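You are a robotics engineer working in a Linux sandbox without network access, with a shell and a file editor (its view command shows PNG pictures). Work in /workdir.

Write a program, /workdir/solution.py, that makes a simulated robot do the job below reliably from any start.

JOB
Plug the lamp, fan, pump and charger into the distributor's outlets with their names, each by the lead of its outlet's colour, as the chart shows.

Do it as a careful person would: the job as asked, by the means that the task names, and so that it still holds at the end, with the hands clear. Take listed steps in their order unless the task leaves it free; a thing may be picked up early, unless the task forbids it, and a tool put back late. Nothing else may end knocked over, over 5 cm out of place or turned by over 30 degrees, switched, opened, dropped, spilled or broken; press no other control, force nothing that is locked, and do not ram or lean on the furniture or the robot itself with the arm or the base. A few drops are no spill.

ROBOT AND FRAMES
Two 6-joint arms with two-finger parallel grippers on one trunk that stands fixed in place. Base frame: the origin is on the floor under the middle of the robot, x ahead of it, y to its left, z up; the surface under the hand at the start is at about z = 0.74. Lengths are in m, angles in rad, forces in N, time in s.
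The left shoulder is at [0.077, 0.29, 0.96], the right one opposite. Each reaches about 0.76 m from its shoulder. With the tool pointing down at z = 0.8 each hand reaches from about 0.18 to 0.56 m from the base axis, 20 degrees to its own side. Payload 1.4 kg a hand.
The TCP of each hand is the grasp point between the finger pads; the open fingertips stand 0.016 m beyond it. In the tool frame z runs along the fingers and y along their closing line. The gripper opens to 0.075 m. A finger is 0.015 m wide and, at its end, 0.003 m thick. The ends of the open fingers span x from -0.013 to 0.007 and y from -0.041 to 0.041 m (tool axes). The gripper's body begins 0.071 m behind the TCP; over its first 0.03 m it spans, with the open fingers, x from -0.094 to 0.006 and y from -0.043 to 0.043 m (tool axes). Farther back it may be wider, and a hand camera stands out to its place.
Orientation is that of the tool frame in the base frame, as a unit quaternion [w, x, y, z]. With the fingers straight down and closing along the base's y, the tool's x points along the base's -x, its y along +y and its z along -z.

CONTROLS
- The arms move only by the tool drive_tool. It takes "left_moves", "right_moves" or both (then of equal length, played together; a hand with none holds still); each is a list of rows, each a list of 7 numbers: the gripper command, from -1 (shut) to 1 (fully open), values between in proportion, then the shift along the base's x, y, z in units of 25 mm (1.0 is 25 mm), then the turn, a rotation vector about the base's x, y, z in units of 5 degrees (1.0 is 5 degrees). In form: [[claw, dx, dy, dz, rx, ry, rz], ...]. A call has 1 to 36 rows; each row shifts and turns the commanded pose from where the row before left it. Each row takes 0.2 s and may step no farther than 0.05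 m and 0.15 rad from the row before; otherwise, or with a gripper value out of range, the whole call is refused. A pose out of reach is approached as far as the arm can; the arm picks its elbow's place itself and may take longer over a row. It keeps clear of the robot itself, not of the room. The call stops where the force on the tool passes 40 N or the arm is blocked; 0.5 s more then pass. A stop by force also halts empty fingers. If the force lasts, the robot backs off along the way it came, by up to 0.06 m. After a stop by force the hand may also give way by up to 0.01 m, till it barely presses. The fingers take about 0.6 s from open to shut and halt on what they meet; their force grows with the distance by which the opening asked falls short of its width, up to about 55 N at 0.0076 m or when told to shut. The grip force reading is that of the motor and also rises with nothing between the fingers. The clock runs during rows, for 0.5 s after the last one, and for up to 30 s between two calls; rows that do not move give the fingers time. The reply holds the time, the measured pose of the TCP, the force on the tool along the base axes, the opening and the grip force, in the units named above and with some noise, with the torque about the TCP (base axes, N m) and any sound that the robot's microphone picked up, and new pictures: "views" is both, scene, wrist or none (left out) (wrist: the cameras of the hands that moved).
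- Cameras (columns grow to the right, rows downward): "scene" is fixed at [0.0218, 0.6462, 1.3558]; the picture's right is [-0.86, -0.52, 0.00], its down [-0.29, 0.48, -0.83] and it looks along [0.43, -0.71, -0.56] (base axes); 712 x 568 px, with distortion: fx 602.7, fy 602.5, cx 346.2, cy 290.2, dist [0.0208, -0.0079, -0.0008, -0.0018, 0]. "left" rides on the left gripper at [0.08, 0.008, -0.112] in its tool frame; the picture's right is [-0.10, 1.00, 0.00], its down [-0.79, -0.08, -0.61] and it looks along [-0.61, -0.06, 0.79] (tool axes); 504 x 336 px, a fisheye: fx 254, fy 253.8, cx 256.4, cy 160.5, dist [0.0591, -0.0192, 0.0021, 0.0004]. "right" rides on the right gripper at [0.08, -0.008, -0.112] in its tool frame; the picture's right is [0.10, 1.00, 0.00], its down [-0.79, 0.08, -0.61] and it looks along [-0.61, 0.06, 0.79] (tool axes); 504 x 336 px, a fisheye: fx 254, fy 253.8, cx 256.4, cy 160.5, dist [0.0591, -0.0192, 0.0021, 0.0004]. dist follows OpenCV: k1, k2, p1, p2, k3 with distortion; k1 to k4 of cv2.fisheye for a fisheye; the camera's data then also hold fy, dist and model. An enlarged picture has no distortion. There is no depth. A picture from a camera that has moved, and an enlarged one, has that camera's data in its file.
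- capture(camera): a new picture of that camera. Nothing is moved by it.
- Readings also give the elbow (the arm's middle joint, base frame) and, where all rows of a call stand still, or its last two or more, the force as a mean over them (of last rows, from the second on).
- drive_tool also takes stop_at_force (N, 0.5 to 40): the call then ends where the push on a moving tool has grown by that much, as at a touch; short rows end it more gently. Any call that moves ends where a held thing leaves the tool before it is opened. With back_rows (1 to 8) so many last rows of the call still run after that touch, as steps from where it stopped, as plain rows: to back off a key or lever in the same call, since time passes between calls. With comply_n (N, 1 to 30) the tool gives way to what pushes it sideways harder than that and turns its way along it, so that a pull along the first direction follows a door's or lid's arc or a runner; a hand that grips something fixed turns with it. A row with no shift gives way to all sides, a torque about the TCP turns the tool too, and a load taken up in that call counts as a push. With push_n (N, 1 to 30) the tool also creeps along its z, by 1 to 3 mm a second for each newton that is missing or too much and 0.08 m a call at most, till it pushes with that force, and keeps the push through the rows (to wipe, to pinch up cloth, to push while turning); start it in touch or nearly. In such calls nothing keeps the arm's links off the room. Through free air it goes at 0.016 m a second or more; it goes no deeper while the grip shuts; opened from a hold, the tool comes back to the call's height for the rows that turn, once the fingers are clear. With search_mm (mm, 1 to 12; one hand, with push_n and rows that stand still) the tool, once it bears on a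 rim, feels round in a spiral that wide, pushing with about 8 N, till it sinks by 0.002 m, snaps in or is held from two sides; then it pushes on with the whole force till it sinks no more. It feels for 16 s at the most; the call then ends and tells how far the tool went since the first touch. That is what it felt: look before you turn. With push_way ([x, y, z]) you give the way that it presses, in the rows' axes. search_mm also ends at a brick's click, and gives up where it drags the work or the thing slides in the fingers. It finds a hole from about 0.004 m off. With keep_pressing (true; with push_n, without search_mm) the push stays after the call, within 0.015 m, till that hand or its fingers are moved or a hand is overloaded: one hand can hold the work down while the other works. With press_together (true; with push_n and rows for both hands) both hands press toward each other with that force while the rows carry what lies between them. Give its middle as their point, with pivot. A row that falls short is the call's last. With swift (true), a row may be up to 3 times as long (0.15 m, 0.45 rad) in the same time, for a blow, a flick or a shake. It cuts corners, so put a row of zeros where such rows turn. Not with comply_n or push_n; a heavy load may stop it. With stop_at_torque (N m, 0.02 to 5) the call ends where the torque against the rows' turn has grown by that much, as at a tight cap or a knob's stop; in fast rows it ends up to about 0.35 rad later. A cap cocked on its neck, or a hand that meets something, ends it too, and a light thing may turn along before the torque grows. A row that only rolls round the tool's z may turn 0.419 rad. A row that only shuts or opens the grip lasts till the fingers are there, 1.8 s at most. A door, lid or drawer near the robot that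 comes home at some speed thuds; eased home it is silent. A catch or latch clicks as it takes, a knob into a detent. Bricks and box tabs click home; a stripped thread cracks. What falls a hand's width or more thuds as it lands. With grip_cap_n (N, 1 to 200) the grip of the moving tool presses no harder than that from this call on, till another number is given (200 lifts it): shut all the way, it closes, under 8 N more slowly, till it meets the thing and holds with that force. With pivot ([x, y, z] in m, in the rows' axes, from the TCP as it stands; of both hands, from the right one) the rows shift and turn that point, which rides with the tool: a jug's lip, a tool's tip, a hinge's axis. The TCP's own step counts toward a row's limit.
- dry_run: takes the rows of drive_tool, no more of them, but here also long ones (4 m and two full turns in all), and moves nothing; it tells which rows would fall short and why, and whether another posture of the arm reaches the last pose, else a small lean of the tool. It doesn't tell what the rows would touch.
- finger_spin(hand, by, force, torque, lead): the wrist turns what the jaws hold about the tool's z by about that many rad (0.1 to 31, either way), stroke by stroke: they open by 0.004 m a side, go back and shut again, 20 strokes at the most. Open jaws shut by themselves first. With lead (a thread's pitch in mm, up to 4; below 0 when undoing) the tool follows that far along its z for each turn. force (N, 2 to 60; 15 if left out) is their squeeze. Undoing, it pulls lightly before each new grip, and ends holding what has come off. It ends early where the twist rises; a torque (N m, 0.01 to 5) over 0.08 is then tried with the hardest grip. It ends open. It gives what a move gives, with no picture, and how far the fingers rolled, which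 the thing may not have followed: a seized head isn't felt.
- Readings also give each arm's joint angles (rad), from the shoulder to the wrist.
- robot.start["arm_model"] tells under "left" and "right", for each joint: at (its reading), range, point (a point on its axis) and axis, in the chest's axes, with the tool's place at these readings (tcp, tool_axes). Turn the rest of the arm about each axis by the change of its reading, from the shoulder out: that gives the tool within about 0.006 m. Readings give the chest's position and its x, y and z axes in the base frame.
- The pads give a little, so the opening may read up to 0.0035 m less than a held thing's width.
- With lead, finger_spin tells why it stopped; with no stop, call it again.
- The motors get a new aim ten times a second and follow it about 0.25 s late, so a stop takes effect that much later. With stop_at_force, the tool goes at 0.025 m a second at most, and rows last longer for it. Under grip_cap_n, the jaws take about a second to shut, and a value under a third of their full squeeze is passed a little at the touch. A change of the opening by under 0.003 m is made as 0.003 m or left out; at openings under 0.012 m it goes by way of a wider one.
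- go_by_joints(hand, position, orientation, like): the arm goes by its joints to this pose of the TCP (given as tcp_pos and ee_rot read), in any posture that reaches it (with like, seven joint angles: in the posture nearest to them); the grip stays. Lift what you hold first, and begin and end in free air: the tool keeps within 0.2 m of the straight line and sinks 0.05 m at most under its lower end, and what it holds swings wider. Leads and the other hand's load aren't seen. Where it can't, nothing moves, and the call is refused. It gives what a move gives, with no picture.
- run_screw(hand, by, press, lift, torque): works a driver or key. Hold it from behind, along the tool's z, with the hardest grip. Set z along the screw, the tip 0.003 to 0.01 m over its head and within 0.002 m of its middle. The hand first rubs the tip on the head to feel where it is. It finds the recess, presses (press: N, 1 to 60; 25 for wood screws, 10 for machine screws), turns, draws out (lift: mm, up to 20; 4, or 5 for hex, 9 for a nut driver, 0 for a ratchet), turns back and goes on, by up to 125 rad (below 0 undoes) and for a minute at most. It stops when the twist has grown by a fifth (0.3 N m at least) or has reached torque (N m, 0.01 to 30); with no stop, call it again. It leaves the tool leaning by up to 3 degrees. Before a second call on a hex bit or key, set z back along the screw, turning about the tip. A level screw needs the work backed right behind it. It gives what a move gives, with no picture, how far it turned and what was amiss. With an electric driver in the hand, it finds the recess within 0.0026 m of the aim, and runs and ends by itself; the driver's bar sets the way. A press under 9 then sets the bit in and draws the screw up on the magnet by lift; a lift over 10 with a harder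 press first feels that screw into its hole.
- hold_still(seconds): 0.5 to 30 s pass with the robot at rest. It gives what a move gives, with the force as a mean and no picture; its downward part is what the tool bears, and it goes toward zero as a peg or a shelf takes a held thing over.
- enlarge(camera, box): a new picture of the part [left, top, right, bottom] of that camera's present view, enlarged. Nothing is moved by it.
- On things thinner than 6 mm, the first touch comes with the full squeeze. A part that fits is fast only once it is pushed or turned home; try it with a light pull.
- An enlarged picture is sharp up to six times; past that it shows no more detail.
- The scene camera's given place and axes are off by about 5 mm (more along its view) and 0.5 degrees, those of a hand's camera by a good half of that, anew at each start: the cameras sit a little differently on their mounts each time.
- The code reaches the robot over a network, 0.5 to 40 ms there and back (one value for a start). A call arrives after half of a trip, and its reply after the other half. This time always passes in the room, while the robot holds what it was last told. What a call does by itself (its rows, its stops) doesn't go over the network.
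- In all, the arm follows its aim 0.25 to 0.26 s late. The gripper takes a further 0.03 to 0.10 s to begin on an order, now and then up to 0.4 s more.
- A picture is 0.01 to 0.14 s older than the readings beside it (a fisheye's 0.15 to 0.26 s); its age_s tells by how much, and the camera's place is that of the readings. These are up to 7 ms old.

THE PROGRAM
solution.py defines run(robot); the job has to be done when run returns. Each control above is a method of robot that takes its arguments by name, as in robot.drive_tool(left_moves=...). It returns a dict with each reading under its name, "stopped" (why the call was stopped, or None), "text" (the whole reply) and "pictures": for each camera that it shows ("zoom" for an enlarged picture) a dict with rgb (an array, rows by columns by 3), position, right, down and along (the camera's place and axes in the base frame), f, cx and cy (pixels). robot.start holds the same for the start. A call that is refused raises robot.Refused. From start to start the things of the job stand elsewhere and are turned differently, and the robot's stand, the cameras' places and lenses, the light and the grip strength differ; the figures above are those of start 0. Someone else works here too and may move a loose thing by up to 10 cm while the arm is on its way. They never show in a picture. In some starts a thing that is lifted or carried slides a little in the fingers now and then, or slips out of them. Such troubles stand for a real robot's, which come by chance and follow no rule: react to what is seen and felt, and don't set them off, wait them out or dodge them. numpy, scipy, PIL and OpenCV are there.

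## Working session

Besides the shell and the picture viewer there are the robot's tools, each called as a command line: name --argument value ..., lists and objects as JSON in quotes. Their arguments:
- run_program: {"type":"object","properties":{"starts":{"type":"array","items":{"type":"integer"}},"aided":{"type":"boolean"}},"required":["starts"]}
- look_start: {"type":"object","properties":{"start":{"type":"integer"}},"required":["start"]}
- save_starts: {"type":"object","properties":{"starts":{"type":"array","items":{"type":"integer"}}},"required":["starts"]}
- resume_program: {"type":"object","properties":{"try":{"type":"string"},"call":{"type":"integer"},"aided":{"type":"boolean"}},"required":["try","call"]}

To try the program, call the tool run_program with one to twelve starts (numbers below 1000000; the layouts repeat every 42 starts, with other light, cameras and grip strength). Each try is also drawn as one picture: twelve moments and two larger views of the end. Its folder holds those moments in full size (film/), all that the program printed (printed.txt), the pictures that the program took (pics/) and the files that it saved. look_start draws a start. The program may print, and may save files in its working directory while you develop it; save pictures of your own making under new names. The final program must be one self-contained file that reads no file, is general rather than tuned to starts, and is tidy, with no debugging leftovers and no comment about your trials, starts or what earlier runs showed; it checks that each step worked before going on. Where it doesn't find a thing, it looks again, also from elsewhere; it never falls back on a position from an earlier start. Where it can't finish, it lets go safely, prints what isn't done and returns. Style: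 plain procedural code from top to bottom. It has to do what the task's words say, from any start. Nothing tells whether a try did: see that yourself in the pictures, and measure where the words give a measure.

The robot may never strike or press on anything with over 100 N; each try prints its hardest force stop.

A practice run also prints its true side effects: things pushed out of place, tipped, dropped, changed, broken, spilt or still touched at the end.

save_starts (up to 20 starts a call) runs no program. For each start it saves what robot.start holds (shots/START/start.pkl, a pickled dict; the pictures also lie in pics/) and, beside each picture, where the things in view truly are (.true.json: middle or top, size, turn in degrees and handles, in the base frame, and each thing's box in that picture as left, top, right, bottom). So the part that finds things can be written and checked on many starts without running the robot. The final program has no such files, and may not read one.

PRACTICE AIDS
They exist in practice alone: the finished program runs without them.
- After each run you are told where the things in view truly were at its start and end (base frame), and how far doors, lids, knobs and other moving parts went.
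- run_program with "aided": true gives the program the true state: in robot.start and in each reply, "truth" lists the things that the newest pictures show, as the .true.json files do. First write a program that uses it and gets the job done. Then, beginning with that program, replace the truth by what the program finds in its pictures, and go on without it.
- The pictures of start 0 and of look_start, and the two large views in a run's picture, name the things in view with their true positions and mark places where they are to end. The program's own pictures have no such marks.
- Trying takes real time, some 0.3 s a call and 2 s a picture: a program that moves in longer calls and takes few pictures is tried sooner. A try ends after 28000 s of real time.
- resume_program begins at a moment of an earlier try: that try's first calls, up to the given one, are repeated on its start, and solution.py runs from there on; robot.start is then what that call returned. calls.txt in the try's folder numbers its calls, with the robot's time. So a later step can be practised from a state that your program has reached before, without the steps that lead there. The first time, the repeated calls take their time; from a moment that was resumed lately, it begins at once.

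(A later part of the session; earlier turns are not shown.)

```bash
cd /workdir && cat src/e_*.py
```

```text
# ---------------------------------------------------------------- seeing plugs

def plug_shapes():
    """Surface points of a plug's rounded body and of its cord sleeve."""
    ways = np.array([way for way in itertools.product(range(-2, 3), repeat=3) if max(map(abs, way)) == 2], float)
    ways /= np.linalg.norm(ways, axis=1, keepdims=True)
    inner = np.array([BODY_FRONT, HALF_WIDTH, HALF_WIDTH]) - 0.003
    body = [corner * inner + 0.003 * way for corner in np.array(list(itertools.product((-1, 1), repeat=3)))
            for way in ways if (corner * way >= 0).all()]
    sleeve = [[x, radius * np.cos(angle), radius * np.sin(angle)]
              for x, radius in ((-BODY_FRONT, 0.005), (-0.026, 0.0029)) for angle in np.arange(16) * np.pi / 8]
    return np.array(body), np.array(sleeve)


PLUG_SHAPES = plug_shapes()


def plug_outline(pic, plug):
    """Points of the plug (its own axes) that form its outline in the picture, their normals, and pixels per mm."""
    hulls = []
    for shape in PLUG_SHAPES:
        uv = project(pic, pic["camera"], apply(plug, shape)).astype(np.float32)
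        order = cv2.convexHull(uv, returnPoints=False)[:, 0]
        hulls.append((shape[order], uv[order]))
    per_mm = pic["f"] / np.linalg.norm(plug[:3, 3] - pic["camera"][:3, 3]) / 1000
    points, normals = [], []
    for (shape, uv), (_, other_hull) in zip(hulls, hulls[::-1]):
        side = np.roll(uv, -1, 0) - uv
        length = np.linalg.norm(side, axis=1)
        ends = np.cumsum(length)
        for place in np.linspace(0, ends[-1], int(min(ends[-1] / max(per_mm, 1.0), 200)), endpoint=False):
            i = int(np.searchsorted(ends, place, side="right"))
            share = 1 - (ends[i] - place) / length[i]
            point = shape[i] + share * (shape[(i + 1) % len(shape)] - shape[i])
            covered = cv2.pointPolygonTest(other_hull, tuple(map(float, uv[i] + share * side[i])), True) > -per_mm
            if not covered and point[0] > -0.025:
                normal = np.array([-side[i, 1], side[i, 0]]) / length[i]
                points.append(point)
                normals.append(normal * np.sign(normal @ (uv.mean(0) - uv[i])))
    return np.array(points).reshape(-1, 3), np.array(normals).reshape(-1, 2), per_mm


def find_outline(pic, plug, colour, reach_mm, held):
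    """Looks across the plug's expected outline for where its colour ends."""
    points, normal, per_mm = plug_outline(pic, plug)
    if held:
        clear_of_fingers = (abs(points[:, 1]) < 0.0055) | (points[:, 0] < -0.011)
        points, normal = points[clear_of_fingers], normal[clear_of_fingers]
    if len(points) < 8:
        return points[:0], normal[:0], normal[:0], per_mm, 1
    uv = project(pic, pic["camera"], apply(plug, points))
    reach = max(2.0, reach_mm * per_mm)
    offsets = np.arange(-reach - 2, reach + 2.01, 0.5)
    across = uv[:, None] + offsets[None, :, None] * normal[:, None]
    along = np.stack([-normal[:, 1], normal[:, 0]], 1)
    tint = np.array([[.5, .5, -1], [-.5, -.5, 1], [1, -.7, -.3], [-.5, 1, -.5]], np.float32)[colour]
    image = pic["rgb"].astype(np.float32) @ tint
    value = sum(sample(image, across + k * along[:, None]) for k in (-1, 0, 1)) / 3
    hue = sample(np.ascontiguousarray(pic["maps"][..., colour]), across)
    strength = (value[:, 6:-2] - value[:, 2:-6]) * (0.2 + ramp(hue[:, 8:] - hue[:, :-8], 0.0, 0.3))
    offset, index, found = peak_offsets(strength, offsets[4:-4], reach)
    found &= (strength[np.arange(len(uv)), index] > 7) & ((uv > 3) & (uv < np.array(image.shape[::-1]) - 4)).all(1)
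    return points[found], (uv + offset[:, None] * normal)[found], normal[found], per_mm, len(uv)


def fit_plug(pic, colour, plug, spread, held=False):
    """Lays the plug's outline on the picture, from a pose that is known to within spread (the plug's own axes).

    Gives the pose and the share of the outline that fits.
    """
    axes = np.kron(np.eye(2), plug[:3, :3])
    cov, change = axes @ np.diag(spread) ** 2 @ axes.T, REST
    for reach in (4, 2, 1, 0.7):
        points, uv, normal, per_mm, count = find_outline(pic, nudged(plug, change), colour, reach, held)

        def misses(guess):
            off = project(pic, pic["camera"], apply(nudged(plug, guess), points)) - uv
            return (off * normal).sum(1) / np.hypot(0.5, 0.12 * per_mm)

        change, _, miss = robust_fit(misses, change, REST, cov, 1.2 + 2.5 * (reach - 0.7))
    return nudged(plug, change), (abs(miss) < 2).sum() / count


def without(pic, plugs):
    """The picture's four colour maps, with these plugs blanked out."""
    maps = pic["maps"][..., :4].copy()
    for plug in plugs:
        uv = project(pic, pic["camera"], apply(plug, np.concatenate(PLUG_SHAPES) * [1.05, 1.25, 1.25]))
        cv2.fillConvexPoly(maps, cv2.convexHull(np.rint(np.clip(uv, -5e3, 5e3)).astype(np.int32)), (0, 0, 0, 0))
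    return maps


def colour_share(pic, colour, plug, middle=0.0, length=0.024, width=0.006):
    """How much of a stretch along the plug's axis shows its colour; of the body, if none is given."""
    points = np.array([[[middle + x * length, y * width, 0] for x in np.linspace(-0.5, 0.5, 13) for y in (-0.5, 0, 0.5)]])
    return float(sample(pic["maps"], project(pic, pic["camera"], apply(plug, points)))[..., colour].mean())


def clearance(plug):
    """How high the plug's lowest point is above the table."""
    return apply(plug, np.r_[PLUG_SHAPES[0], [[PIN_TIP, 0, -0.002]]])[:, 2].min()


def fit_loose(pic, colour, place, heading, attitudes):
    """Fits a loose plug, either way round and at each roll, pitch and height. Gives the best pose and its fit."""
    ray, fits = place - pic["camera"][:3, 3], []
    for count, (roll, pitch, height) in enumerate(attitudes):
        for flip in (0, np.pi):
            guess = frame(turn([0, 0, heading + flip]) @ turn([0, pitch, 0]) @ turn([roll, 0, 0]), place)
            pose, share = fit_plug(pic, colour, shifted(guess, *(ray * (height - clearance(guess)) / ray[2])),
                                   [0.15, 0.08, 0.2, 0.005, 0.005, 0.002])
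            cord, ahead = (colour_share(pic, colour, pose, x, 0.006, 0.002) for x in (-0.028, 0.029))
            afloat = ramp(abs(clearance(pose)), 0.004, 0.01)
            fits.append((pose, share + 0.2 * (cord - ahead - 1 - afloat) - 0.04 * abs(roll) - 0.1 * pitch))
        if max(fit for _, fit in fits) > max(0.75 - 0.05 * count, 0.45):
            break
    return max(fits, key=lambda fit: fit[1])


def fit_held(pic, colour, expected):
    """Fits a plug that is in the fingers. One view hardly tells how far off it is, so that stays as expected."""
    spread = [0.015, 0.07, 0.012, 0.002, 0.002, 0.002]
    pose, share = fit_plug(pic, colour, expected, spread, held=True)
    if share < 0.68:
        ray, side = sight_line(pic, expected), expected[:3, 1]
        seeds = [nudged(expected, np.r_[pitch * side, aside * side + up * np.cross(ray, side)])
                 for pitch, aside, up in itertools.product((-0.3, -0.15, 0, 0.15, 0.3), (-0.003, 0, 0.003), (-0.005, 0, 0.005))]
        best = max((fit_plug(pic, colour, seed, spread, held=True) for seed in seeds), key=lambda fit: fit[1])[0]
        refit = fit_plug(pic, colour, shifted(best, *(ray * (ray @ (expected - best)[:3, 3]))), spread, held=True)
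        if refit[1] > share + 0.1:
            return refit
    return pose, share


def plug_template(heading, cell):
    """A plug's body and sleeve seen from above, with no colour beside or before it."""
    a, b = np.meshgrid(*[np.arange(-16, 17) * cell] * 2, indexing="ij")
    x, y = a * np.cos(heading) + b * np.sin(heading), abs(b * np.cos(heading) - a * np.sin(heading))
    parts = ((1, (abs(x) < 0.015) & (y < 0.006)), (0.25, (abs(x + 0.024) < 0.006) & (y < 0.003)),
             (-0.25, (abs(x - 0.026) < 0.005) & (y < 0.005)), (-0.4, (abs(x) < 0.012) & (abs(y - 0.014) < 0.003)))
    return sum(weight * part / part.sum() for weight, part in parts).astype(np.float32)


def scan(job, pic, colour, near):
    """Matches a plug's shape against the table's plan, all over or near a pose. Gives the places, scores and headings."""
    cell, headings = 0.002, np.arange(24) * np.pi / 12
    region = (-0.27, 0.16, -0.41, 0.56) if near is None else np.repeat(near[:2, 3], 2) + [-0.06, 0.06, -0.06, 0.06]
    xs, ys = np.meshgrid(np.arange(*region[:2], cell), np.arange(*region[2:], cell), indexing="ij")
    places = np.stack([xs, ys, np.full_like(xs, HALF_WIDTH if near is None else near[2, 3])], -1)
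    maps = without(pic, [seated_pose(socket) for socket in job["sockets"] if socket["done"]])
    plan = sample(np.ascontiguousarray(maps[..., colour]), project(pic, pic["camera"], places))
    plan[(xs > 0.03) & (abs(ys) < 0.33) | (xs > 0) & (abs(ys) < 0.09)] = 0
    scores = [cv2.filter2D(plan, -1, plug_template(heading, cell), borderType=cv2.BORDER_CONSTANT) for heading in headings]
    best = np.max(scores, 0)
    if near is not None:
        best[np.hypot(xs - near[0, 3], ys - near[1, 3]) > 0.03] = 0
    return places, best, headings[np.argmax(scores, 0)]


def find_plugs(job, pic, colour, near=None):
    """What may be loose plugs of one colour in a located picture: on the whole table, or near one pose."""
    rests = [(0, 0)] if near is None else [(0, 0), (0, 0.016), (0.5, 0), (1, 0), (0.3, 0.03)]
    attitudes = [(roll, pitch, height) for pitch, height in rests for roll in (0, 0.55, -0.55)]
    places, best, headings = scan(job, pic, colour, near)
    found = []
    for _ in range(8 if near is None else 5):
        at = np.unravel_index(best.argmax(), best.shape)
        if best[at] < 0.35:
            break
        pose, fit = fit_loose(pic, colour, places[at], headings[at], attitudes)
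        shown = colour_share(pic, colour, pose)
        log(job, f"      {COLOURS[colour]} score {best[at]:.2f} at {brief(pose)} fit {fit:.2f} fill {shown:.2f}", 2)
        best[np.linalg.norm(places - places[at], axis=2) < 0.012] = 0
        if fit > 0.2 and shown > 0.4 and pose[0, 3] > TABLE_EDGE - 0.005:
            found.append({"colour": colour, "pose": pose, "fit": fit, "shown": shown})
        if fit > 0.5:
            local = apply(inverse(pose), places)
            best[(abs(local[..., 0]) < 0.03) & (abs(local[..., 1]) < 0.011)] = 0
    return found


def survey_poses(hand, round_):
    """Places to look down on the table from, the best first; later rounds look from elsewhere."""
    side = 1 if hand == "left" else -1
    x, y, heading = ((-0.18, 0.17, 0), (-0.1, 0.08, 30), (-0.12, 0.27, -35), (-0.2, 0.08, -20))[round_ % 4]
    return [tool_pose([x + dx, (y + dy) * side, 0.2], np.radians(heading) * side, lean)
            for dx, dy, lean in ((0, 0, -0.05), (0, 0, 0.1), (0.05, 0, 0.1), (0, -0.08, 0.1), (-0.05, -0.08, 0.3),
                                 (0.05, 0.08, 0.1), (-0.1, -0.15, 0.3))]


def open_sockets(job, colour):
    return [socket for socket in job["sockets"] if socket["colour"] == colour and not socket["done"]]


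def misses_at(job, colour, pose):
    """The earlier moves that came to nothing with a plug of this colour near this place."""
    return [move for move in job["misses"] if move["plug"]["colour"] == colour and distance(move["plug"]["pose"], pose) < 0.025]


def loose_plugs(job, pics):
    """The likeliest plugs, as many of each colour as are not plugged in. A close view counts while the plug lies there."""
    seen = []
    for pic, colour in itertools.product(pics, range(4)):
        if open_sockets(job, colour):
            seen += [dict(plug, rank=plug["fit"] + plug["shown"] - distance(plug["pose"], pic["camera"]))
                     for plug in find_plugs(job, pic, colour)]
    for close_up in job["close_ups"]:
        again = [plug for plug in seen if plug["colour"] == close_up["colour"] and distance(plug["pose"], close_up["pose"]) < 0.012]
        best = max(again, key=lambda plug: plug["rank"], default=None)
        if best and (best["fit"] < 0.55 or abs(np.sin(heading_of(best["pose"]) - heading_of(close_up["pose"]))) < 0.15):
            best.update(close_up, rank=best["rank"] + 0.3)
    loose = []
    for plug in sorted(seen, key=lambda p: 0.15 * len(misses_at(job, p["colour"], p["pose"])) - p["rank"]):
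        same = [p for p in loose if p["colour"] == plug["colour"]]
        overlaps = any((abs(apply(inverse(p["pose"]), plug["pose"][:3, 3])[:2]) < (0.028, 0.011)).all() for p in same)
        if len(same) < len(open_sockets(job, plug["colour"])) and not overlaps:
            loose.append(plug)
    return loose


def lost_colours(job, loose):
    """The leads that are due but show no plug, or only one that has been missed again and again."""
    left = {socket["colour"] for socket in job["sockets"] if not socket["done"]}
    lost = left - {p["colour"] for p in loose if p["fit"] > 0.45 and len(misses_at(job, p["colour"], p["pose"])) < 3}
    return [colour for colour in lost if lost == left or anchor_of(job, colour) is not None]


def plan_of(pic, region, cell):
    """Places on the table within (least x, most x, least y, most y), and a map of each lead's colour over them."""
    xs, ys = np.meshgrid(np.arange(*region[:2], cell), np.arange(*region[2:], cell), indexing="ij")
    places = np.stack([xs, ys, np.full_like(xs, 0.004)], -1)
    return places, cv2.split(sample(np.ascontiguousarray(pic["maps"][..., :4]), project(pic, pic["camera"], places)))


def lies_across(top, under):
    """Whether, in two plans of millimetre cells, a cord runs straight up to the top colour and goes on behind it."""
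    at = np.argwhere((top > 0.8) & (cv2.dilate(under, np.ones((15, 15))) > 0.8))[:, None, ::-1]
    if not len(at):
        return False
    either = cv2.morphologyEx(np.maximum(top, under), cv2.MORPH_CLOSE, np.ones((3, 3)))
    score = []
    for angle in np.arange(72) * np.pi / 36:
        ray = at + np.outer(np.arange(1, 27), [np.cos(angle), np.sin(angle)])
        unbroken = np.minimum.accumulate(sample(either, ray), 1)[:, :17] > 0.3
        score.append((np.lib.stride_tricks.sliding_window_view(sample(under, ray), 10, 1).min(2) * unbroken).max(1))
    return np.minimum(score[:36], score[36:]).max() > 0.75


def find_crossings(job, hand, pic):
    """Enlarges each place on this hand's side where loose leads touch. Gives the pairs (top, under) that cross."""
    loose = [colour for colour in range(4) if len(open_sockets(job, colour)) == 2]
    places, plans = plan_of(pic, (TABLE_EDGE, 0, *sorted((0, 0.42 * job[hand]["side"]))), 0.002)
    touching = places[sum((cv2.dilate(plan, np.ones((5, 5))) > 0.4) * (i in loose) for i, plan in enumerate(plans)) > 1]
    crossings = set()
    while len(touching):
        near = np.linalg.norm(touching - touching[touching[:, 1].argmin()], axis=1) < 0.09
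        group, touching = touching[near], touching[~near]
        zoom = enlarge(job, hand, pic, np.r_[group + [0.02, 0.02, 0], group - [0.02, 0.02, 0]])
        log(job, [zoom])
        plans = plan_of(zoom, np.repeat(group.mean(0)[:2], 2) + [-0.09, 0.09, -0.09, 0.09], 0.001)[1]
        crossings |= {(top, under) for top, under in itertools.permutations(loose, 2) if lies_across(plans[top], plans[under])}
    return crossings


def survey(job):
    """Looks over the table with both hands, and from other places too if a plug is lost. Gives the plugs and the pictures."""
    pics, job["crossings"] = [], set()
    for extra in range(3):
        for hand in sorted(HANDS, key=lambda h: job[h]["parked"]):
            set_opening(job, hand, 0.005)
            poses = [pose for pose in survey_poses(hand, job["setbacks"] + extra) if posture(job, hand, pose, True) is not None]
            if poses and travel(job, hand, poses[0], views="wrist"):
                pics.append(look(job, hand)[0])
                if not extra and all(anchor_of(job, s["colour"]) is None or s["done"] for s in job["sockets"]):
                    job["crossings"] |= find_crossings(job, hand, pics[-1])
        loose = loose_plugs(job, pics)
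        log(job, "survey " + " ".join(f"{COLOURS[p['colour']][0]}({p['pose'][0, 3]:.3f},{p['pose'][1, 3]:.3f},{np.degrees(heading_of(p['pose'])):.0f},{p['fit']:.2f},{p['shown']:.2f})" for p in loose))
        log(job, "".join(f" CROSS {COLOURS[a]}/{COLOURS[b]}" for a, b in job["crossings"]))
        if not lost_colours(job, loose):
            break
    return loose, pics
```

```bash
cd /workdir && cat src/f_*.py
```

```text
# ---------------------------------------------------------------- choosing what to do next

def grasp_pose(plug, style):
    """The tool's pose with its fingertips on both sides of the plug or of its lead."""
    pitch = -np.arcsin(plug[2, 0]) * (abs(plug[2, 0]) > 0.2)
    heading, roll = turn([0, 0, heading_of(plug)]), turn([style["roll"], 0, 0])
    rot = heading @ turn([0, pitch, 0]) @ roll @ tool_pose([0, 0, 0], style["twist"], style["lean"])[:3, :3]
    return frame(rot, apply(plug, [style["along"], 0, 0]) - heading @ roll @ [0, 0, grip_depth(style)] - rot @ FINGERTIP)


def grip_depth(style):
    """How far the fingertips reach past the plug's axis; less in a rolled grasp, where one of them is nearer the table."""
    return GRIP_DEPTH * (1 if by_lead(style) else 1 - abs(style["roll"]))


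def least_opening(style):
    return 0.0204 + 0.024 * abs(np.sin(style["twist"])) + 0.006 * abs(style["roll"])


def by_lead(style):
    return style["along"] < -0.02


def style_cost(style):
    return (2 * abs(np.sin(style["twist"])) + 2 * abs(style["lean"] - USUAL["lean"]) + 2.5 * abs(style["roll"])
            + (np.cos(style["twist"]) < 0) - 40 * style["along"] * by_lead(style))


def styles(twists, leans, rolls, alongs):
    return sorted((dict(zip(USUAL, values)) for values in itertools.product(twists, leans, rolls, alongs)), key=style_cost)


def can_grasp(job, hand, plug, style):
    tool = grasp_pose(plug, style)
    return (not collides(job, tool, least_opening(style) + 0.004, 0.003)
            and all(posture(job, hand, shifted(tool, z=z), True) is not None for z in (0, HOVER)))


def hold_for(lean):
    """A plug's pose in the tool's axes when it is taken for plugging in."""
    return inverse(grasp_pose(np.eye(4), dict(USUAL, lean=lean)))


def before(socket, held, x, y=0.0, z=0.0):
    """The tool's pose that puts the held plug's middle at x on the socket's axis."""
    return shifted(seated_pose(socket), x + BODY_FRONT, y, z) @ inverse(held)


def joint_give(job, hand, joints, held):
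    """How far each joint's aim has to lead it for the pin to push into a socket with one newton."""
    pose, jacobian = forward(job[hand], joints)
    way = job["bench"][0, :3]
    return jacobian.T @ np.r_[np.cross(pose[:3, :3] @ apply(held, [PIN_TIP, 0, 0]), way), way] / STIFFNESS


def can_insert(job, hand, socket, held, planning=False):
    seated = before(socket, held, -BODY_FRONT)
    joints = posture(job, hand, seated, planning, ease=0.055)
    if (joints is None or collides(job, seated, 0.014, 0.004 if planning else -0.003)
            or posture(job, hand, before(socket, held, STAND_OFF, z=0.05), planning) is None):
        return False
    pushing = joints + (26 if planning else 20) * joint_give(job, hand, joints, held)
    return bool(((pushing > job[hand]["range"][:, 0]) & (pushing < job[hand]["range"][:, 1])).all())


def roll_for(job, hand, socket, held, planning=False):
    """The least roll about the round pin with which the hand can push a plug into the socket, or None."""
    return next((roll for roll in (0, 0.2, -0.2, 0.4, -0.4, 0.55, -0.55)
                 if can_insert(job, hand, dict(socket, roll=roll), held, planning)), None)


def ways_in(job, sockets):
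    """The hands, leans and rolls with which these sockets can be reached."""
    ways = [{"hand": hand, "socket": socket, "lean": lean, "roll": roll_for(job, hand, socket, hold_for(lean), True)}
            for socket in sockets for hand in HANDS for lean in (0.45, 0.55, 0.35)]
    return [way for way in ways if way["roll"] is not None]


def way_cost(job, way):
    hand, socket, lean = way["hand"], way["socket"], way["lean"]
    return (2 * abs(way["roll"]) + 3 * socket["done"] * abs(way["roll"] - socket["roll"])
            + 0.5 * abs(socket["y"] - 0.25 * job[hand]["side"]) + 2 * ((socket["y"], hand, lean) in job["tight"])
            + sum(0.25 * (failure[0] == hand) + 0.35 * (failure == (hand, lean)) for failure in socket["failures"][-3:]))


def tight_ways(job):
    """The ways in on which, by the robot's own check, an arm comes too near its body."""
    for hand in HANDS:
        park(job, hand)
    return [(way["socket"]["y"], way["hand"], way["lean"]) for way in ways_in(job, job["sockets"]) if not rehearse(job, way["hand"], [
        before(dict(way["socket"], roll=way["roll"]), hold_for(way["lean"]), x, z=z)
        for x, z in ((STAND_OFF, 0.05), (STAND_OFF, 0), (-BODY_FRONT, 0))])]


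def clutter(views, pose, xs, ys):
    """How much of a patch of the table, given in a pose's own axes, lies under leads."""
    flat = level_pose([*pose[:2, 3], 0.004], heading_of(pose))
    points = apply(flat, [[[x, y, 0] for x in xs for y in ys]])
    return max(float(sample(maps, project(pic, pic["camera"], points)).max(2).mean()) for pic, maps in views)


def buries(job, colour, loose):
    """How much this lead, once plugged in, would lie across the other loose leads or stand in the way of their plugs."""
    left, right = sorted(s["y"] for s in job["sockets"] if s["colour"] == colour)
    arc, behind = np.linspace(0, np.pi, 40), np.linspace(0, 0.2, 21)
    lead = np.stack([-0.03 - 0.15 * abs(np.sin(arc)) ** 0.7, (left + right) / 2 + (left - right) / 2 * np.cos(arc)], 1)
    cords = [apply(p["pose"], np.outer(-behind, [1, 0, 0]))[:, :2] for p in loose if p["colour"] != colour]
    return sum((ramp(np.linalg.norm(cord[:, None] - lead, axis=2).min(1), 0.05, 0.015) * (1 - behind / 0.2) ** 2).max()
               + 0.3 * ramp(np.linalg.norm(cord[0] - lead[[0, -1]], axis=1).min(), 0.15, 0.08) for cord in cords)


def mate_cost(job, plug, mate, socket):
    """A lead stays untwisted if its two plugs keep their sides and the one with the longer way goes first."""
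    side = 1 if socket["y"] == max(s["y"] for s in open_sockets(job, plug["colour"])) else -1
    crossed = side * apply(inverse(plug["pose"]), mate["pose"][:3, 3])[1] > 0
    passing = ramp(side * mate["pose"][1, 0], 0.2, 0.7)
    return 0.7 * crossed + 3 * passing


def direct_moves(job, plug, mate, ways):
    """The ways to take a plug straight to a socket, each with its cost."""
    moves, found = [], {}
    for way in ways:
        hand, socket, lean = way["hand"], way["socket"], way["lean"]
        if (hand, lean) not in found:
            found[hand, lean] = next((style for style in styles((0, 0.2, -0.2, 0.4, -0.4), [lean], (0, 0.3, -0.3), [USUAL["along"]])
                                      if can_grasp(job, hand, plug["pose"], style)), None)
        style = found[hand, lean]
        if style:
            cost = style_cost(style) + way_cost(job, way) + (mate_cost(job, plug, mate, socket) if mate else 0)
            moves.append({"cost": cost, "hand": hand, "plug": plug, "style": style, "socket": socket, "roll": way["roll"]})
    return moves


def relay_moves(job, plug, pics):
    """The ways to pick a plug up, by its body or by its lead, only to lay it down better; each with its cost."""
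    leans, twists, rolls = (0.45, 0.15, -0.2), np.array([0, 0.3, -0.3]), (0, 0.3, -0.3, 0.5, -0.5)
    alongs = [x for x in (-0.032, -0.05) if any(colour_share(pic, plug["colour"], plug["pose"], x, 0.008, 0.008) > 0.3 for pic in pics)]
    kinds = (styles(twists, leans, rolls, [USUAL["along"]]), styles(np.pi + twists, leans, rolls, [0]),
             styles(np.r_[twists, np.pi + twists], leans, rolls[:3], alongs))
    moves = []
    for hand, kind in itertools.product(HANDS, kinds):
        style = next((style for style in kind if can_grasp(job, hand, plug["pose"], style)), None)
        if style:
            moves.append({"cost": 2.2 + 0.5 * style_cost(style) + abs(plug["pose"][1, 3] - 0.25 * job[hand]["side"]),
                          "hand": hand, "plug": plug, "style": style, "socket": None})
    return moves


def unplug_moves(job, colour):
    """The ways to take a lead's seated plug out again, so as to hoist the lead and lay its lost end down afresh."""
    socket = next(socket for socket in job["sockets"] if socket["colour"] == colour and socket["done"])
    plug = {"colour": colour, "pose": level_pose([-0.1, socket["y"], HALF_WIDTH], 0)}
    moves = [{"cost": 3.5 + way_cost(job, way), "hand": way["hand"], "plug": plug, "style": dict(USUAL, lean=way["lean"]),
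              "socket": socket, "roll": way["roll"], "hoist": True} for way in ways_in(job, [socket])]
    return [dict(move, cost=move["cost"] + sum(alike(move, miss) for miss in misses_at(job, colour, plug["pose"]))) for move in moves]


def alike(a, b):
    return (a["hand"] == b["hand"] and by_lead(a["style"]) == by_lead(b["style"])
            and abs(a["style"]["twist"] - b["style"]["twist"]) < 1)


def barred(job, plug):
    """Whether a lead that is plugged in may lie over this one, although their places do not cross."""
    own = [socket["y"] for socket in open_sockets(job, plug["colour"])]
    sides = [[np.sign(y - np.clip(y, min(own), max(own))) for y in (plug["pose"][1, 3], a["y"], b["y"])]
             for a, b in zip(job["sockets"][::2], job["sockets"][1::2]) if a["done"] and b["done"]]
    return any(abs(sum(three)) == 3 for three in sides)


def lead_moves(job, colour, loose, pics):
    """The moves with one lead. A plug that lies free, is plain to see and leaves none among the boxes costs least."""
    own, begun = [plug for plug in loose if plug["colour"] == colour], anchor_of(job, colour) is not None
    ways, untried = ways_in(job, open_sockets(job, colour)), all(miss["plug"]["colour"] != colour for miss in job["misses"])
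    moves = unplug_moves(job, colour) if begun and colour in lost_colours(job, loose) else []
    for plug in own:
        mate = next((p for p in own if p is not plug), None)
        views = [(pic, without(pic, [plug["pose"]])) for pic in pics]
        crowded = clutter(views, plug["pose"], np.arange(-0.016, 0.006, 0.002), np.r_[0.011:0.02:0.002, -0.019:-0.01:0.002])
        misses = misses_at(job, colour, plug["pose"])
        cost = 3 * crowded + 2 * (1 - plug["shown"]) + 3 * ramp(plug["fit"], 0.55, 0.3) + 0.7 * len(misses)
        cost += 1.5 * ramp(mate["pose"][0, 3], -0.09, 0) if mate else 0
        options = direct_moves(job, plug, mate, ways)
        if misses or min((move["cost"] for move in options), default=np.inf) > (2.2 if mate and untried else 9):
            options += relay_moves(job, plug, pics)
        hoists = not (begun or leads_over(job, colour)) and (mate is None or barred(job, plug))
        moves += [dict(move, hoist=hoists, cost=move["cost"] + cost + 1.5 * sum(alike(move, miss) for miss in misses))
                  for move in options]
    return moves


def farthest_socket(job, plug):
    return max(open_sockets(job, plug["colour"]), key=lambda socket: abs(socket["y"] - plug["pose"][1, 3]))


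def wait_cost(job, colour, loose):
    """A loose lead waits while it lies under another or would bury one. Of two woven leads, the longer way waits."""
    way = {p["colour"]: abs(farthest_socket(job, p)["y"] - p["pose"][1, 3]) for p in loose}
    tops = leads_over(job, colour)
    waits = any(colour not in leads_over(job, top) or way.get(top, 1) < way.get(colour, 1) for top in tops)
    return 2.5 * buries(job, colour, loose) + (4 if waits else -len(tops))


def choose_move(job, loose, pics):
    """The cheapest move whose grasp the robot finds within reach; a lead that is begun comes first."""
    ranked = []
    for colour in {socket["colour"] for socket in job["sockets"] if not socket["done"]}:
        base, weight = (wait_cost(job, colour, loose), 0.3) if anchor_of(job, colour) is None else (-5, 1)
        ranked += [(base + weight * move["cost"], move) for move in lead_moves(job, colour, loose, pics)]
    for _, move in sorted(ranked, key=lambda item: item[0]):
        tool = grasp_pose(move["plug"]["pose"], move["style"])
        park(job, other(move["hand"]))
        if (move["socket"] and move["socket"]["done"]) or rehearse(job, move["hand"], [shifted(tool, z=HOVER), tool]):
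            return move
        log(job, f"   TIGHT pick {move['hand']} {COLOURS[move['plug']['colour']]} {list(move['style'].values())}")
    return None


def spot_cost(job, plug, spot):
    """A plug is best laid down near its socket, turned so that its cord lies easy."""
    anchor = anchor_of(job, plug["colour"])
    if anchor is not None and not 0.1 < distance(spot, anchor) < 0.3:
        return np.inf
    easy = 0 if anchor is None else 0.8 * np.sign(spot[1, 3] - anchor[1, 3])
    return ((1.5 if anchor is None else 3) * abs(spot[1, 3] - farthest_socket(job, plug)["y"]) + 0.4 * abs(heading_of(spot) - easy)
            + 0.5 * distance(spot, plug["pose"]) + len(misses_at(job, plug["colour"], spot)))


def choose_spot(job, move, loose, pics):
    """A free place to lay down what is held, from which a hand can take the plug to a socket."""
    plug, hand = move["plug"], move["hand"]
    ways = [way for way in ways_in(job, [farthest_socket(job, plug)]) if way["lean"] == USUAL["lean"]]
    takers = {way["hand"] for way in ways if abs(way["roll"]) == min(abs(w["roll"]) for w in ways)}
    views = [(pic, without(pic, [plug["pose"]])) for pic in pics]
    spots = []
    for x, y, heading in itertools.product((-0.08, -0.11, -0.14), np.arange(-0.33, 0.34, 0.03), np.arange(-4, 5) * 0.4):
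        spot = level_pose([x, y, HALF_WIDTH], heading)
        cost = spot_cost(job, plug, spot) + 3 * abs(x + 0.11)
        if cost < np.inf and all(distance(spot, other_plug["pose"]) > 0.055 for other_plug in loose if other_plug is not plug):
            spots.append((cost + 6 * clutter(views, spot, np.arange(-0.03, 0.031, 0.005), np.arange(-0.028, 0.03, 0.004)), spot))
    fallback = None
    for _, spot in sorted(spots, key=lambda item: item[0]):
        if can_grasp(job, hand, spot, move["style"]):
            nearby = [nudged(spot, np.array([0, 0, 0.25, 0, 0.02, 0]) * side) for side in (-1, 1)]
            if any(all(can_grasp(job, taker, pose, USUAL) for pose in nearby) for taker in takers):
                return spot
            if fallback is None or abs(spot[1, 3]) + abs(heading_of(spot)) < abs(fallback[1, 3]) + abs(heading_of(fallback)):
                fallback = spot
    return fallback
```

```bash
cd /workdir && cat src/g_*.py src/h_*.py src/z_debug.py
```

```text
# ---------------------------------------------------------------- picking plugs up and laying them down

def around(pose, reach):
    return apply(pose, [[x, y, 0] for x in (-reach, reach) for y in (-reach, reach)])


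def sight_loose(job, hand, plug):
    """Looks closely at a loose plug. Gives it as now seen (None if it is gone), the picture and the hand's error."""
    pose = plug["pose"]
    zoom, error = look(job, hand, around(pose, 0.036))
    found = [p for p in find_plugs(job, zoom, plug["colour"], pose) if p["fit"] > 0.35]
    seen = max(found, key=lambda p: p["fit"] - 20 * distance(p["pose"], pose), default=None)
    job["close_ups"] = [p for p in job["close_ups"] if distance(p["pose"], pose) > 0.012] + [seen] * bool(seen)
    log(job, f"   close-up {brief(seen['pose']) + ' fit %.2f' % seen['fit'] if seen else None} {true_plug(job, plug)}")
    return seen, zoom, error


def choose_grip(job, move, plug, pic):
    """The grasp and opening that keep the fingers off other leads. A crowded or missed plug is taken higher up."""
    views, grips, style = [(pic, without(pic, [plug["pose"]]))], [], move["style"]
    easy_opening = least_opening(style) + 0.009 - 0.014 * abs(style["roll"])
    for slide, opening, aside in itertools.product((0, -0.003, 0.004), (0.036, 0.03, 0.025, 0.021), (0, -0.003, 0.003)):
        tool = grasp_pose(plug["pose"], dict(style, along=style["along"] + slide))
        tool = shifted(tool, *(np.cross([0, 0, 1], plug["pose"][:3, 0]) * aside - tool[:3, 1] * job[move["hand"]]["middle"]))
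        if opening - 2 * abs(aside) < least_opening(style) or collides(job, tool, opening, 0):
            continue
        xs = np.arange(-0.009, 0.0091, 0.0015) + style["along"] + slide
        swept = sum(clutter(views, plug["pose"], xs, side * np.arange(0.009, opening / 2 + side * aside + 0.005, 0.001))
                    * (opening / 2 + side * aside - 0.004) for side in (-1, 1))
        cost = swept + 0.03 * abs(slide) + 0.03 * abs(easy_opening - opening) + 0.05 * abs(aside)
        grips.append((cost, swept, opening, tool))
    if not grips:
        return None, None
    _, swept, opening, tool = min(grips, key=lambda grip: grip[0])
    higher = ((swept > 0.001) + len(misses_at(job, plug["colour"], plug["pose"])) // 2) % 2 and not by_lead(style)
    log(job, f"   grip swept {swept * 1e3:.1f} opening {opening} higher {higher}")
    return shifted(tool, z=(grip_depth(style) - 0.002) * higher), opening


def close_on(job, hand, tool, error):
    """Lowers the open fingers to the tool pose and shuts them. Tells whether they got there."""
    if not settle(job, hand, reading_for(job, shifted(tool, z=0.018), error), 0.001):
        return False
    for share in (1, 0.8):
        miss = difference(reading_for(job, tool, error), read_pose(job, hand))
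        if np.linalg.norm(miss[3:]) > 0.0035 and not glide(job, hand, nudged(job[hand]["command"], share * miss), 0.008, rest=1):
            return False
    log(job, f"   down miss {np.round(difference(reading_for(job, tool, error), read_pose(job, hand))[3:] * 1e3, 1)}")
    set_opening(job, hand, 0)
    drive(job, hand, [], rest=4)
    log(job, f"   shut {job['reply'][hand + '_grip_width']}")
    return True


def let_go(job, hand, opening=0.026, back=0.0, **options):
    """Opens the fingers a little and draws the hand up."""
    set_opening(job, hand, opening)
    drive(job, hand, [], rest=3)
    start = job[hand]["command"]
    rise = max(TABLE_Z + 0.11 - read_pose(job, hand)[2, 3], 0.03)
    glide(job, hand, start @ level_pose([-0.01, 0, -0.028], 0), 0.012, rest=0)
    glide(job, hand, shifted(start, *(-back * job["bench"][0, :2]), rise), 0.025, **options)


def pick(job, move):
    """Takes the plug off the table. Gives its expected pose in the tool's axes, or None with the hand empty."""
    hand, plug = move["hand"], move["plug"]
    set_opening(job, hand, 0.03)
    if not travel(job, hand, shifted(grasp_pose(plug["pose"], move["style"]), z=HOVER), views="wrist"):
        return None
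    for height in (0.03, None):
        seen, zoom, error = sight_loose(job, hand, plug)
        tool, opening = choose_grip(job, move, seen, zoom) if seen else (None, None)
        if tool is None or seen["pose"][:3, 0] @ plug["pose"][:3, 0] < 0.7 or posture(job, hand, tool) is None:
            glide(job, hand, shifted(job[hand]["command"], z=0.04), rest=0)
            return None
        plug = seen
        set_opening(job, hand, opening)
        if height:
            miss = difference(reading_for(job, shifted(tool, z=height), error), read_pose(job, hand))
            glide(job, hand, nudged(job[hand]["command"], miss), 0.015, views="wrist")
    job["close_ups"] = [p for p in job["close_ups"] if p is not plug]
    if close_on(job, hand, tool, error) and holds(job, hand, cord=not move["socket"]):
        tool = true_pose(job, hand, error)
        over_the_boxes = 0.07 * ramp(plug["pose"][0, 3], -0.05, -0.02)
        glide(job, hand, shifted(job[hand]["command"], z=HOVER + 0.01 + over_the_boxes), 0.015, rest=0)
    if not holds(job, hand, cord=not move["socket"]):
        let_go(job, hand, opening)
        return None
    return inverse(tool) @ plug["pose"]


def lay_down(job, move, spot):
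    """Lays the held plug on the table and lets go; with no spot, or none within reach, where it was taken."""
    hand = move["hand"]
    for place in ([] if spot is None else [spot]) + [move["plug"]["pose"]]:
        tool = grasp_pose(place, move["style"])
        if holds(job, hand, cord=True) and carry(job, move, place, shifted(tool, z=HOVER), views="wrist"):
            goal = reading_for(job, shifted(tool, z=0.002), look(job, hand)[1])
            glide(job, hand, nudged(job[hand]["command"], difference(goal, read_pose(job, hand))), 0.012)
            break
    let_go(job, hand, 0.03)


# ---------------------------------------------------------------- plugging in

def squared(held, middle):
    """The pose in the tool's axes that a plug takes between shut fingers."""
    along = held[:3, 0] * [1, 0, 1] / np.linalg.norm(held[[0, 2], 0])
    return frame(np.array([along, [0, 1, 0], np.cross(along, [0, 1, 0])]).T, [held[0, 3], middle, held[2, 3]])


def sight_held(job, hand, socket, held, too_far):
    """Looks at the plug in the fingers, whose pin was last felt to be so much less far ahead than it looked.

    Gives the plug's pose in the tool's axes (None if it is not there) and the hand's error.
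    """
    plug = true_pose(job, hand, present_error(job, hand)) @ held
    zoom, error = look(job, hand, np.r_[around(plug, 0.028), [[0.02, socket["y"], TOP_Z]]])
    tool = true_pose(job, hand, error)
    expected = tool @ squared(held, job[hand]["middle"])
    ray = sight_line(zoom, expected)
    pose, share = fit_held(zoom, socket["colour"], shifted(expected, *(-too_far * ray / ray[0])))
    log(job, f"   held {brief(pose)} share {share:.2f} change {np.round(difference(inverse(expected) @ pose, np.eye(4)) * [57, 57, 57, 1e3, 1e3, 1e3], 1)} {true_plug(job, dict(colour=socket['colour'], pose=pose))}")
    if share < 0.4 or colour_share(zoom, socket["colour"], pose) < 0.4:
        return None, error
    held = inverse(tool) @ pose
    job[hand]["middle"] = held[1, 3]
    return held, error


def advance(job, hand, aim, held):
    """How far the pin reads beyond where the aim puts it, along the socket."""
    pin = apply(held, [PIN_TIP, 0, 0])
    return job["bench"][0, :3] @ (apply(read_pose(job, hand), pin) - apply(aim, pin))


def press(job, hand, aim, slack, held, forces):
    """Pushes the pin along the socket with these forces in turn, the soft joints led so that the plug stays level."""
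    arm = job[hand]
    level = shifted(aim, *(job["bench"][0, :3] * advance(job, hand, aim, held)))
    joints = solve_joints(arm, level, read_joints(job, hand))
    give = joint_give(job, hand, joints, held)
    drive(job, hand, [nudged(forward(arm, joints + force * give)[0], slack) for force in forces], rest=1)
    log(job, f"   press {max(forces)}->{forces[-1]} depth {advance(job, hand, aim, held) * 1e3:.1f} off {np.round(difference(read_pose(job, hand), aim) * [57, 57, 57, 1e3, 1e3, 1e3], 1)} F {job['reply'][hand + '_force']} snap {'snap' in job['reply']['text']}")
    return advance(job, hand, aim, held)


def push_home(job, hand, aim, slack, held, peaks):
    """Pushes harder each time until the plug snaps in, and eases off. Tells whether it snapped, and how deep it sits."""
    for peak in peaks:
        press(job, hand, aim, slack, held, [*np.linspace(12, peak, 4), peak, *np.linspace(peak - 5, 4, 4)])
        snapped, stopped = "snap" in job["reply"]["text"], job["reply"]["stopped"]
        if stopped and advance(job, hand, aim, held) < -0.005:
            return False, -np.inf
        if stopped:
            press(job, hand, aim, slack, held, [4, 8, 10, 6])
        if snapped or not holds(job, hand):
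            break
    return snapped, press(job, hand, aim, slack, held, [2, 0])


def enter(job, hand, socket, held, error, offset):
    """Brings the pin to the socket, feels whether it sinks in, and if so pushes it home.

    Tells whether it is in and, if it met the socket's rim, how much later than expected.
    """
    arm = job[hand]
    if not settle(job, hand, reading_for(job, before(socket, held, -0.037, *offset), error), 0.001, 0.01):
        return False, 0
    error = look(job, hand, around(seated_pose(socket), 0.03))[1]
    slack = None
    for x in (-0.034, -0.031, -0.029, -0.026, -0.023):
        goal = reading_for(job, before(socket, held, x, *offset), error)
        if x > -0.028:
            glide(job, hand, shifted(arm["command"], *(job["bench"][0, :3] * 0.003)), rest=1)
        else:
            glide(job, hand, nudged(arm["command"], 0.8 * difference(goal, read_pose(job, hand))), rest=1)
            slack = difference(arm["command"], read_pose(job, hand))
        log(job, f"   near {x} miss {np.round(difference(read_pose(job, hand), goal) * [57, 57, 57, 1e3, 1e3, 1e3], 1)}")
    aim = reading_for(job, before(socket, held, -PIN_TIP, *offset), error)
    touch = press(job, hand, aim, slack, held, [1, 2])
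    press(job, hand, aim, slack, held, [3.5, 5])
    depth = press(job, hand, aim, slack, held, [7, 9])
    if depth - touch < 0.0033:
        press(job, hand, aim, slack, held, [5, 2, 0])
        return False, np.clip(touch - 0.0015, -0.006, 0.008)
    snapped, depth = push_home(job, hand, aim, slack, held, (24, 28, 31))
    return snapped or depth - touch > 0.006, 0


def insert(job, move, held):
    """Carries the plug to the socket and pushes it in. Tells whether it went in; if not, it is held clear or lost."""
    hand, socket = move["hand"], move["socket"]
    held = squared(held, job[hand]["middle"])
    above = before(socket, held, STAND_OFF, z=0.05)
    if not carry(job, move, above @ held, above, rest=0):
        return False
    error, too_far = present_error(job, hand), 0
    for offset in ((0, 0), (0, 0), (0, 0.0025), (0, -0.0025), (0.002, 0.001), (-0.002, 0.001)):
        there = settle(job, hand, reading_for(job, before(socket, held, STAND_OFF), error), 0.01, 0.012)
        if not holds(job, hand):
            return False
        if not there:
            break
        held, error = sight_held(job, hand, socket, held, too_far)
        if held is None or not can_insert(job, hand, socket, held):
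            log(job, f"   CANNOT insert {held is None}")
            break
        went_in, too_far = enter(job, hand, socket, held, error, offset)
        if went_in:
            return True
    glide(job, hand, shifted(job[hand]["command"], *(-0.03 * job["bench"][0, :3])), 0.012, rest=0)
    glide(job, hand, shifted(job[hand]["command"], z=0.05), rest=0)
    return False


def sight_socket(job, hand, socket):
    """Looks closely at a socket. Gives the pose of the plug that sits in it, or None, and the hand's error."""
    zoom, error = look(job, hand, around(seated_pose(socket), 0.03))
    fits = [fit_plug(zoom, socket["colour"], shifted(seated_pose(socket), x=out), [0.3, 0.02, 0.02, 0.003, 0.0004, 0.0004])
            for out in (0, -0.005)]
    pose, share = max(fits, key=lambda fit: fit[1])
    log(job, f"   socket {socket['y']} {brief(pose)} share {share:.2f} fill {colour_share(zoom, socket['colour'], pose):.2f} {true_plug(job, dict(colour=socket['colour'], pose=pose))}")
    if share < 0.45:
        pose = seated_pose(socket)
    return (pose if colour_share(zoom, socket["colour"], pose) > (0.5 if share >= 0.45 else 0.85) else None), error


def grip_seated(job, hand, socket, plug, held, error):
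    """From above the socket, takes hold of the plug that sits in it. Tells whether it is held."""
    tool = before(socket, held, plug[0, 3])
    set_opening(job, hand, 0.026)
    settle(job, hand, reading_for(job, shifted(tool, z=0.04), error), 0.003)
    return close_on(job, hand, tool, error) and holds(job, hand)


def confirm(job, hand, socket, lean):
    """With the hand above the socket: sees whether its plug is in, and presses once more on one that stands out."""
    plug, error = sight_socket(job, hand, socket)
    if plug is None or plug[0, 3] > -BODY_FRONT - 0.0013:
        return plug is not None
    log(job, "   REPRESS")
    held = squared(hold_for(lean), job[hand]["middle"])
    if grip_seated(job, hand, socket, plug, held, error):
        aim = read_pose(job, hand)
        push_home(job, hand, aim, difference(job[hand]["command"], aim), held, [24])
    let_go(job, hand, back=0.03, views="wrist")
    plug = sight_socket(job, hand, socket)[0]
    return plug is not None and plug[0, 3] > -BODY_FRONT - 0.004


def hover(job, hand, socket, lean):
    set_opening(job, hand, 0.026)
    return travel(job, hand, before(socket, hold_for(lean), -0.046, z=0.065), views="wrist")


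def unplug(job, move):
    """Draws a seated plug straight out. Gives its pose in the tool's axes, or None with the hand empty."""
    hand, socket, lean = move["hand"], move["socket"], move["style"]["lean"]
    if not hover(job, hand, socket, lean):
        return None
    held = squared(hold_for(lean), job[hand]["middle"])
    plug, error = sight_socket(job, hand, socket)
    socket["done"] = plug is not None
    if socket["done"] and grip_seated(job, hand, socket, plug, held, error):
        socket["done"] = False
        glide(job, hand, shifted(job[hand]["command"], *(-0.05 * job["bench"][0, :3])), 0.004, rest=0)
        glide(job, hand, shifted(job[hand]["command"], z=0.06), rest=0)
    if not holds(job, hand):
        let_go(job, hand, back=0.03)
        return None
    return held


# ---------------------------------------------------------------- the job

def make_move(job, move, loose, pics):
    """Picks a plug up, then plugs it in or lays it down. Tells whether a loose plug was picked up."""
    hand, socket = move["hand"], move["socket"]
    log(job, f"MOVE {hand} {COLOURS[move['plug']['colour']]}{'-UNPLUG' * bool(socket and socket['done'])} {brief(move['plug']['pose'])} -> {socket and socket['y']} style {np.round(list(move['style'].values()), 3).tolist()} roll {move.get('roll')} cost {move['cost']:.2f}")
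    if socket:
        socket["roll"] = move["roll"]
    unplugs = socket and socket["done"]
    held = unplug(job, move) if unplugs else pick(job, move)
    if held is not None and socket:
        if insert(job, move, held):
            let_go(job, hand, back=0.03, views="wrist")
            socket["done"] = confirm(job, hand, socket, move["style"]["lean"])
        if socket["done"]:
            return not unplugs
        socket["failures"].append((hand, move["style"]["lean"]))
    job["misses"].append(move)
    if held is not None:
        spot = choose_spot(job, move, loose, pics) if holds(job, hand, cord=True) else None
        log(job, f"   spot {spot is not None and brief(spot)}")
        lay_down(job, move, spot)
    return held is not None


def check_sockets(job):
    """Looks at every socket once more, since handling one lead can tug at another."""
    for socket in sorted(job["sockets"], key=lambda s: s["y"]):
        way = min(ways_in(job, [socket]), key=lambda way: way_cost(job, way), default=None)
        if way:
            socket["roll"] = way["roll"]
            if hover(job, way["hand"], socket, way["lean"]):
                socket["done"] = confirm(job, way["hand"], socket, way["lean"])


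def plug_in_all(job):
    job["tight"] = tight_ways(job)
    log(job, f"TIGHT {job['tight']}")
    for _ in range(45):
        loose, pics = survey(job)
        move = choose_move(job, loose, pics)
        fruitless = move is None or not make_move(job, move, loose, pics)
        job["setbacks"] += fruitless
        if all(socket["done"] for socket in job["sockets"]) or (fruitless and job["setbacks"] % 8 == 0):
            check_sockets(job)
        if all(socket["done"] for socket in job["sockets"]) or job["setbacks"] >= MOST_SETBACKS:
            return


def run(robot):
    job = {"robot": robot, "reply": robot.start, "bench": shifted(np.eye(4), -1, 0, -TABLE_Z),
           "sockets": [], "misses": [], "close_ups": [], "crossings": set(), "setbacks": 0}
    job.update({hand: arm_from_start(robot.start, hand) for hand in HANDS})
    if not (find_station(job) and read_labels(job)):
        print("Not done: the distributor and the labels could not be made out, so nothing is plugged in.")
    else:
        plug_in_all(job)
    for hand in HANDS:
        park(job, hand)
    for socket in job["sockets"]:
        if not socket["done"]:
            print(f"Not done: the {COLOURS[socket['colour']]} lead is not plugged into its {socket['kind']}.")


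import pickle, time, os, traceback
SHOTS = []
def true_plugs(job):
    return [t for t in job["reply"].get("truth") or [] if "plug" in t["name"]]
def log(job, what, level=1):
    if isinstance(what, str):
        if not what: return
        with open("log.txt", "a") as f:
            f.write(f"{job['reply']['time']:6.1f} {what}\n")
        return
    if isinstance(what, list):
        keep = []
        for p in what:
            q = {k: v for k, v in p.items() if k not in ("maps", "rgb")}
            q["png"] = cv2.imencode(".png", p["rgb"])[1]
            keep.append(q)
        with open("log.pkl", "ab") as f:
            pickle.dump(dict(time=job["reply"]["time"], pics=keep, truth=job["reply"].get("truth"), bench=job["bench"],
                             sockets=[dict(s) for s in job.get("sockets", [])],
                             reply={k: v for k, v in job["reply"].items() if k not in ("pictures", "truth")}), f)
def brief(p):
    return f"({p[0,3]*1e3:.1f},{p[1,3]*1e3:.1f},{p[2,3]*1e3:.1f} h{np.degrees(heading_of(p)):.1f} p{np.degrees(np.arcsin(p[2,0])):.1f})"
def true_plug(job, plug):
    ts = [t for t in job["reply"].get("truth") or [] if t["name"] == COLOURS[plug["colour"]] + " plug"]
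    if not ts: return ""
    t = min(ts, key=lambda t: np.linalg.norm(apply(job["bench"], t["centre"]) - plug["pose"][:3, 3]))
    return f"TRUE {t['centre']} yaw {t['yaw']} tilt {t.get('tilt')}"
MOST_SETBACKS = 9
_plug_in_all = plug_in_all
def plug_in_all(job):
    if job["robot"].start["time"] > 1:
        check_sockets(job)
    _plug_in_all(job)
_hoist = hoist
def hoist(job, hand, *a):
    ok = _hoist(job, hand, *a)
    cv2.imwrite(f"hoist_{int(job['reply']['time']):04d}.jpg", job["robot"].capture(camera="scene")["pictures"]["scene"]["rgb"][..., ::-1])
    return ok
```

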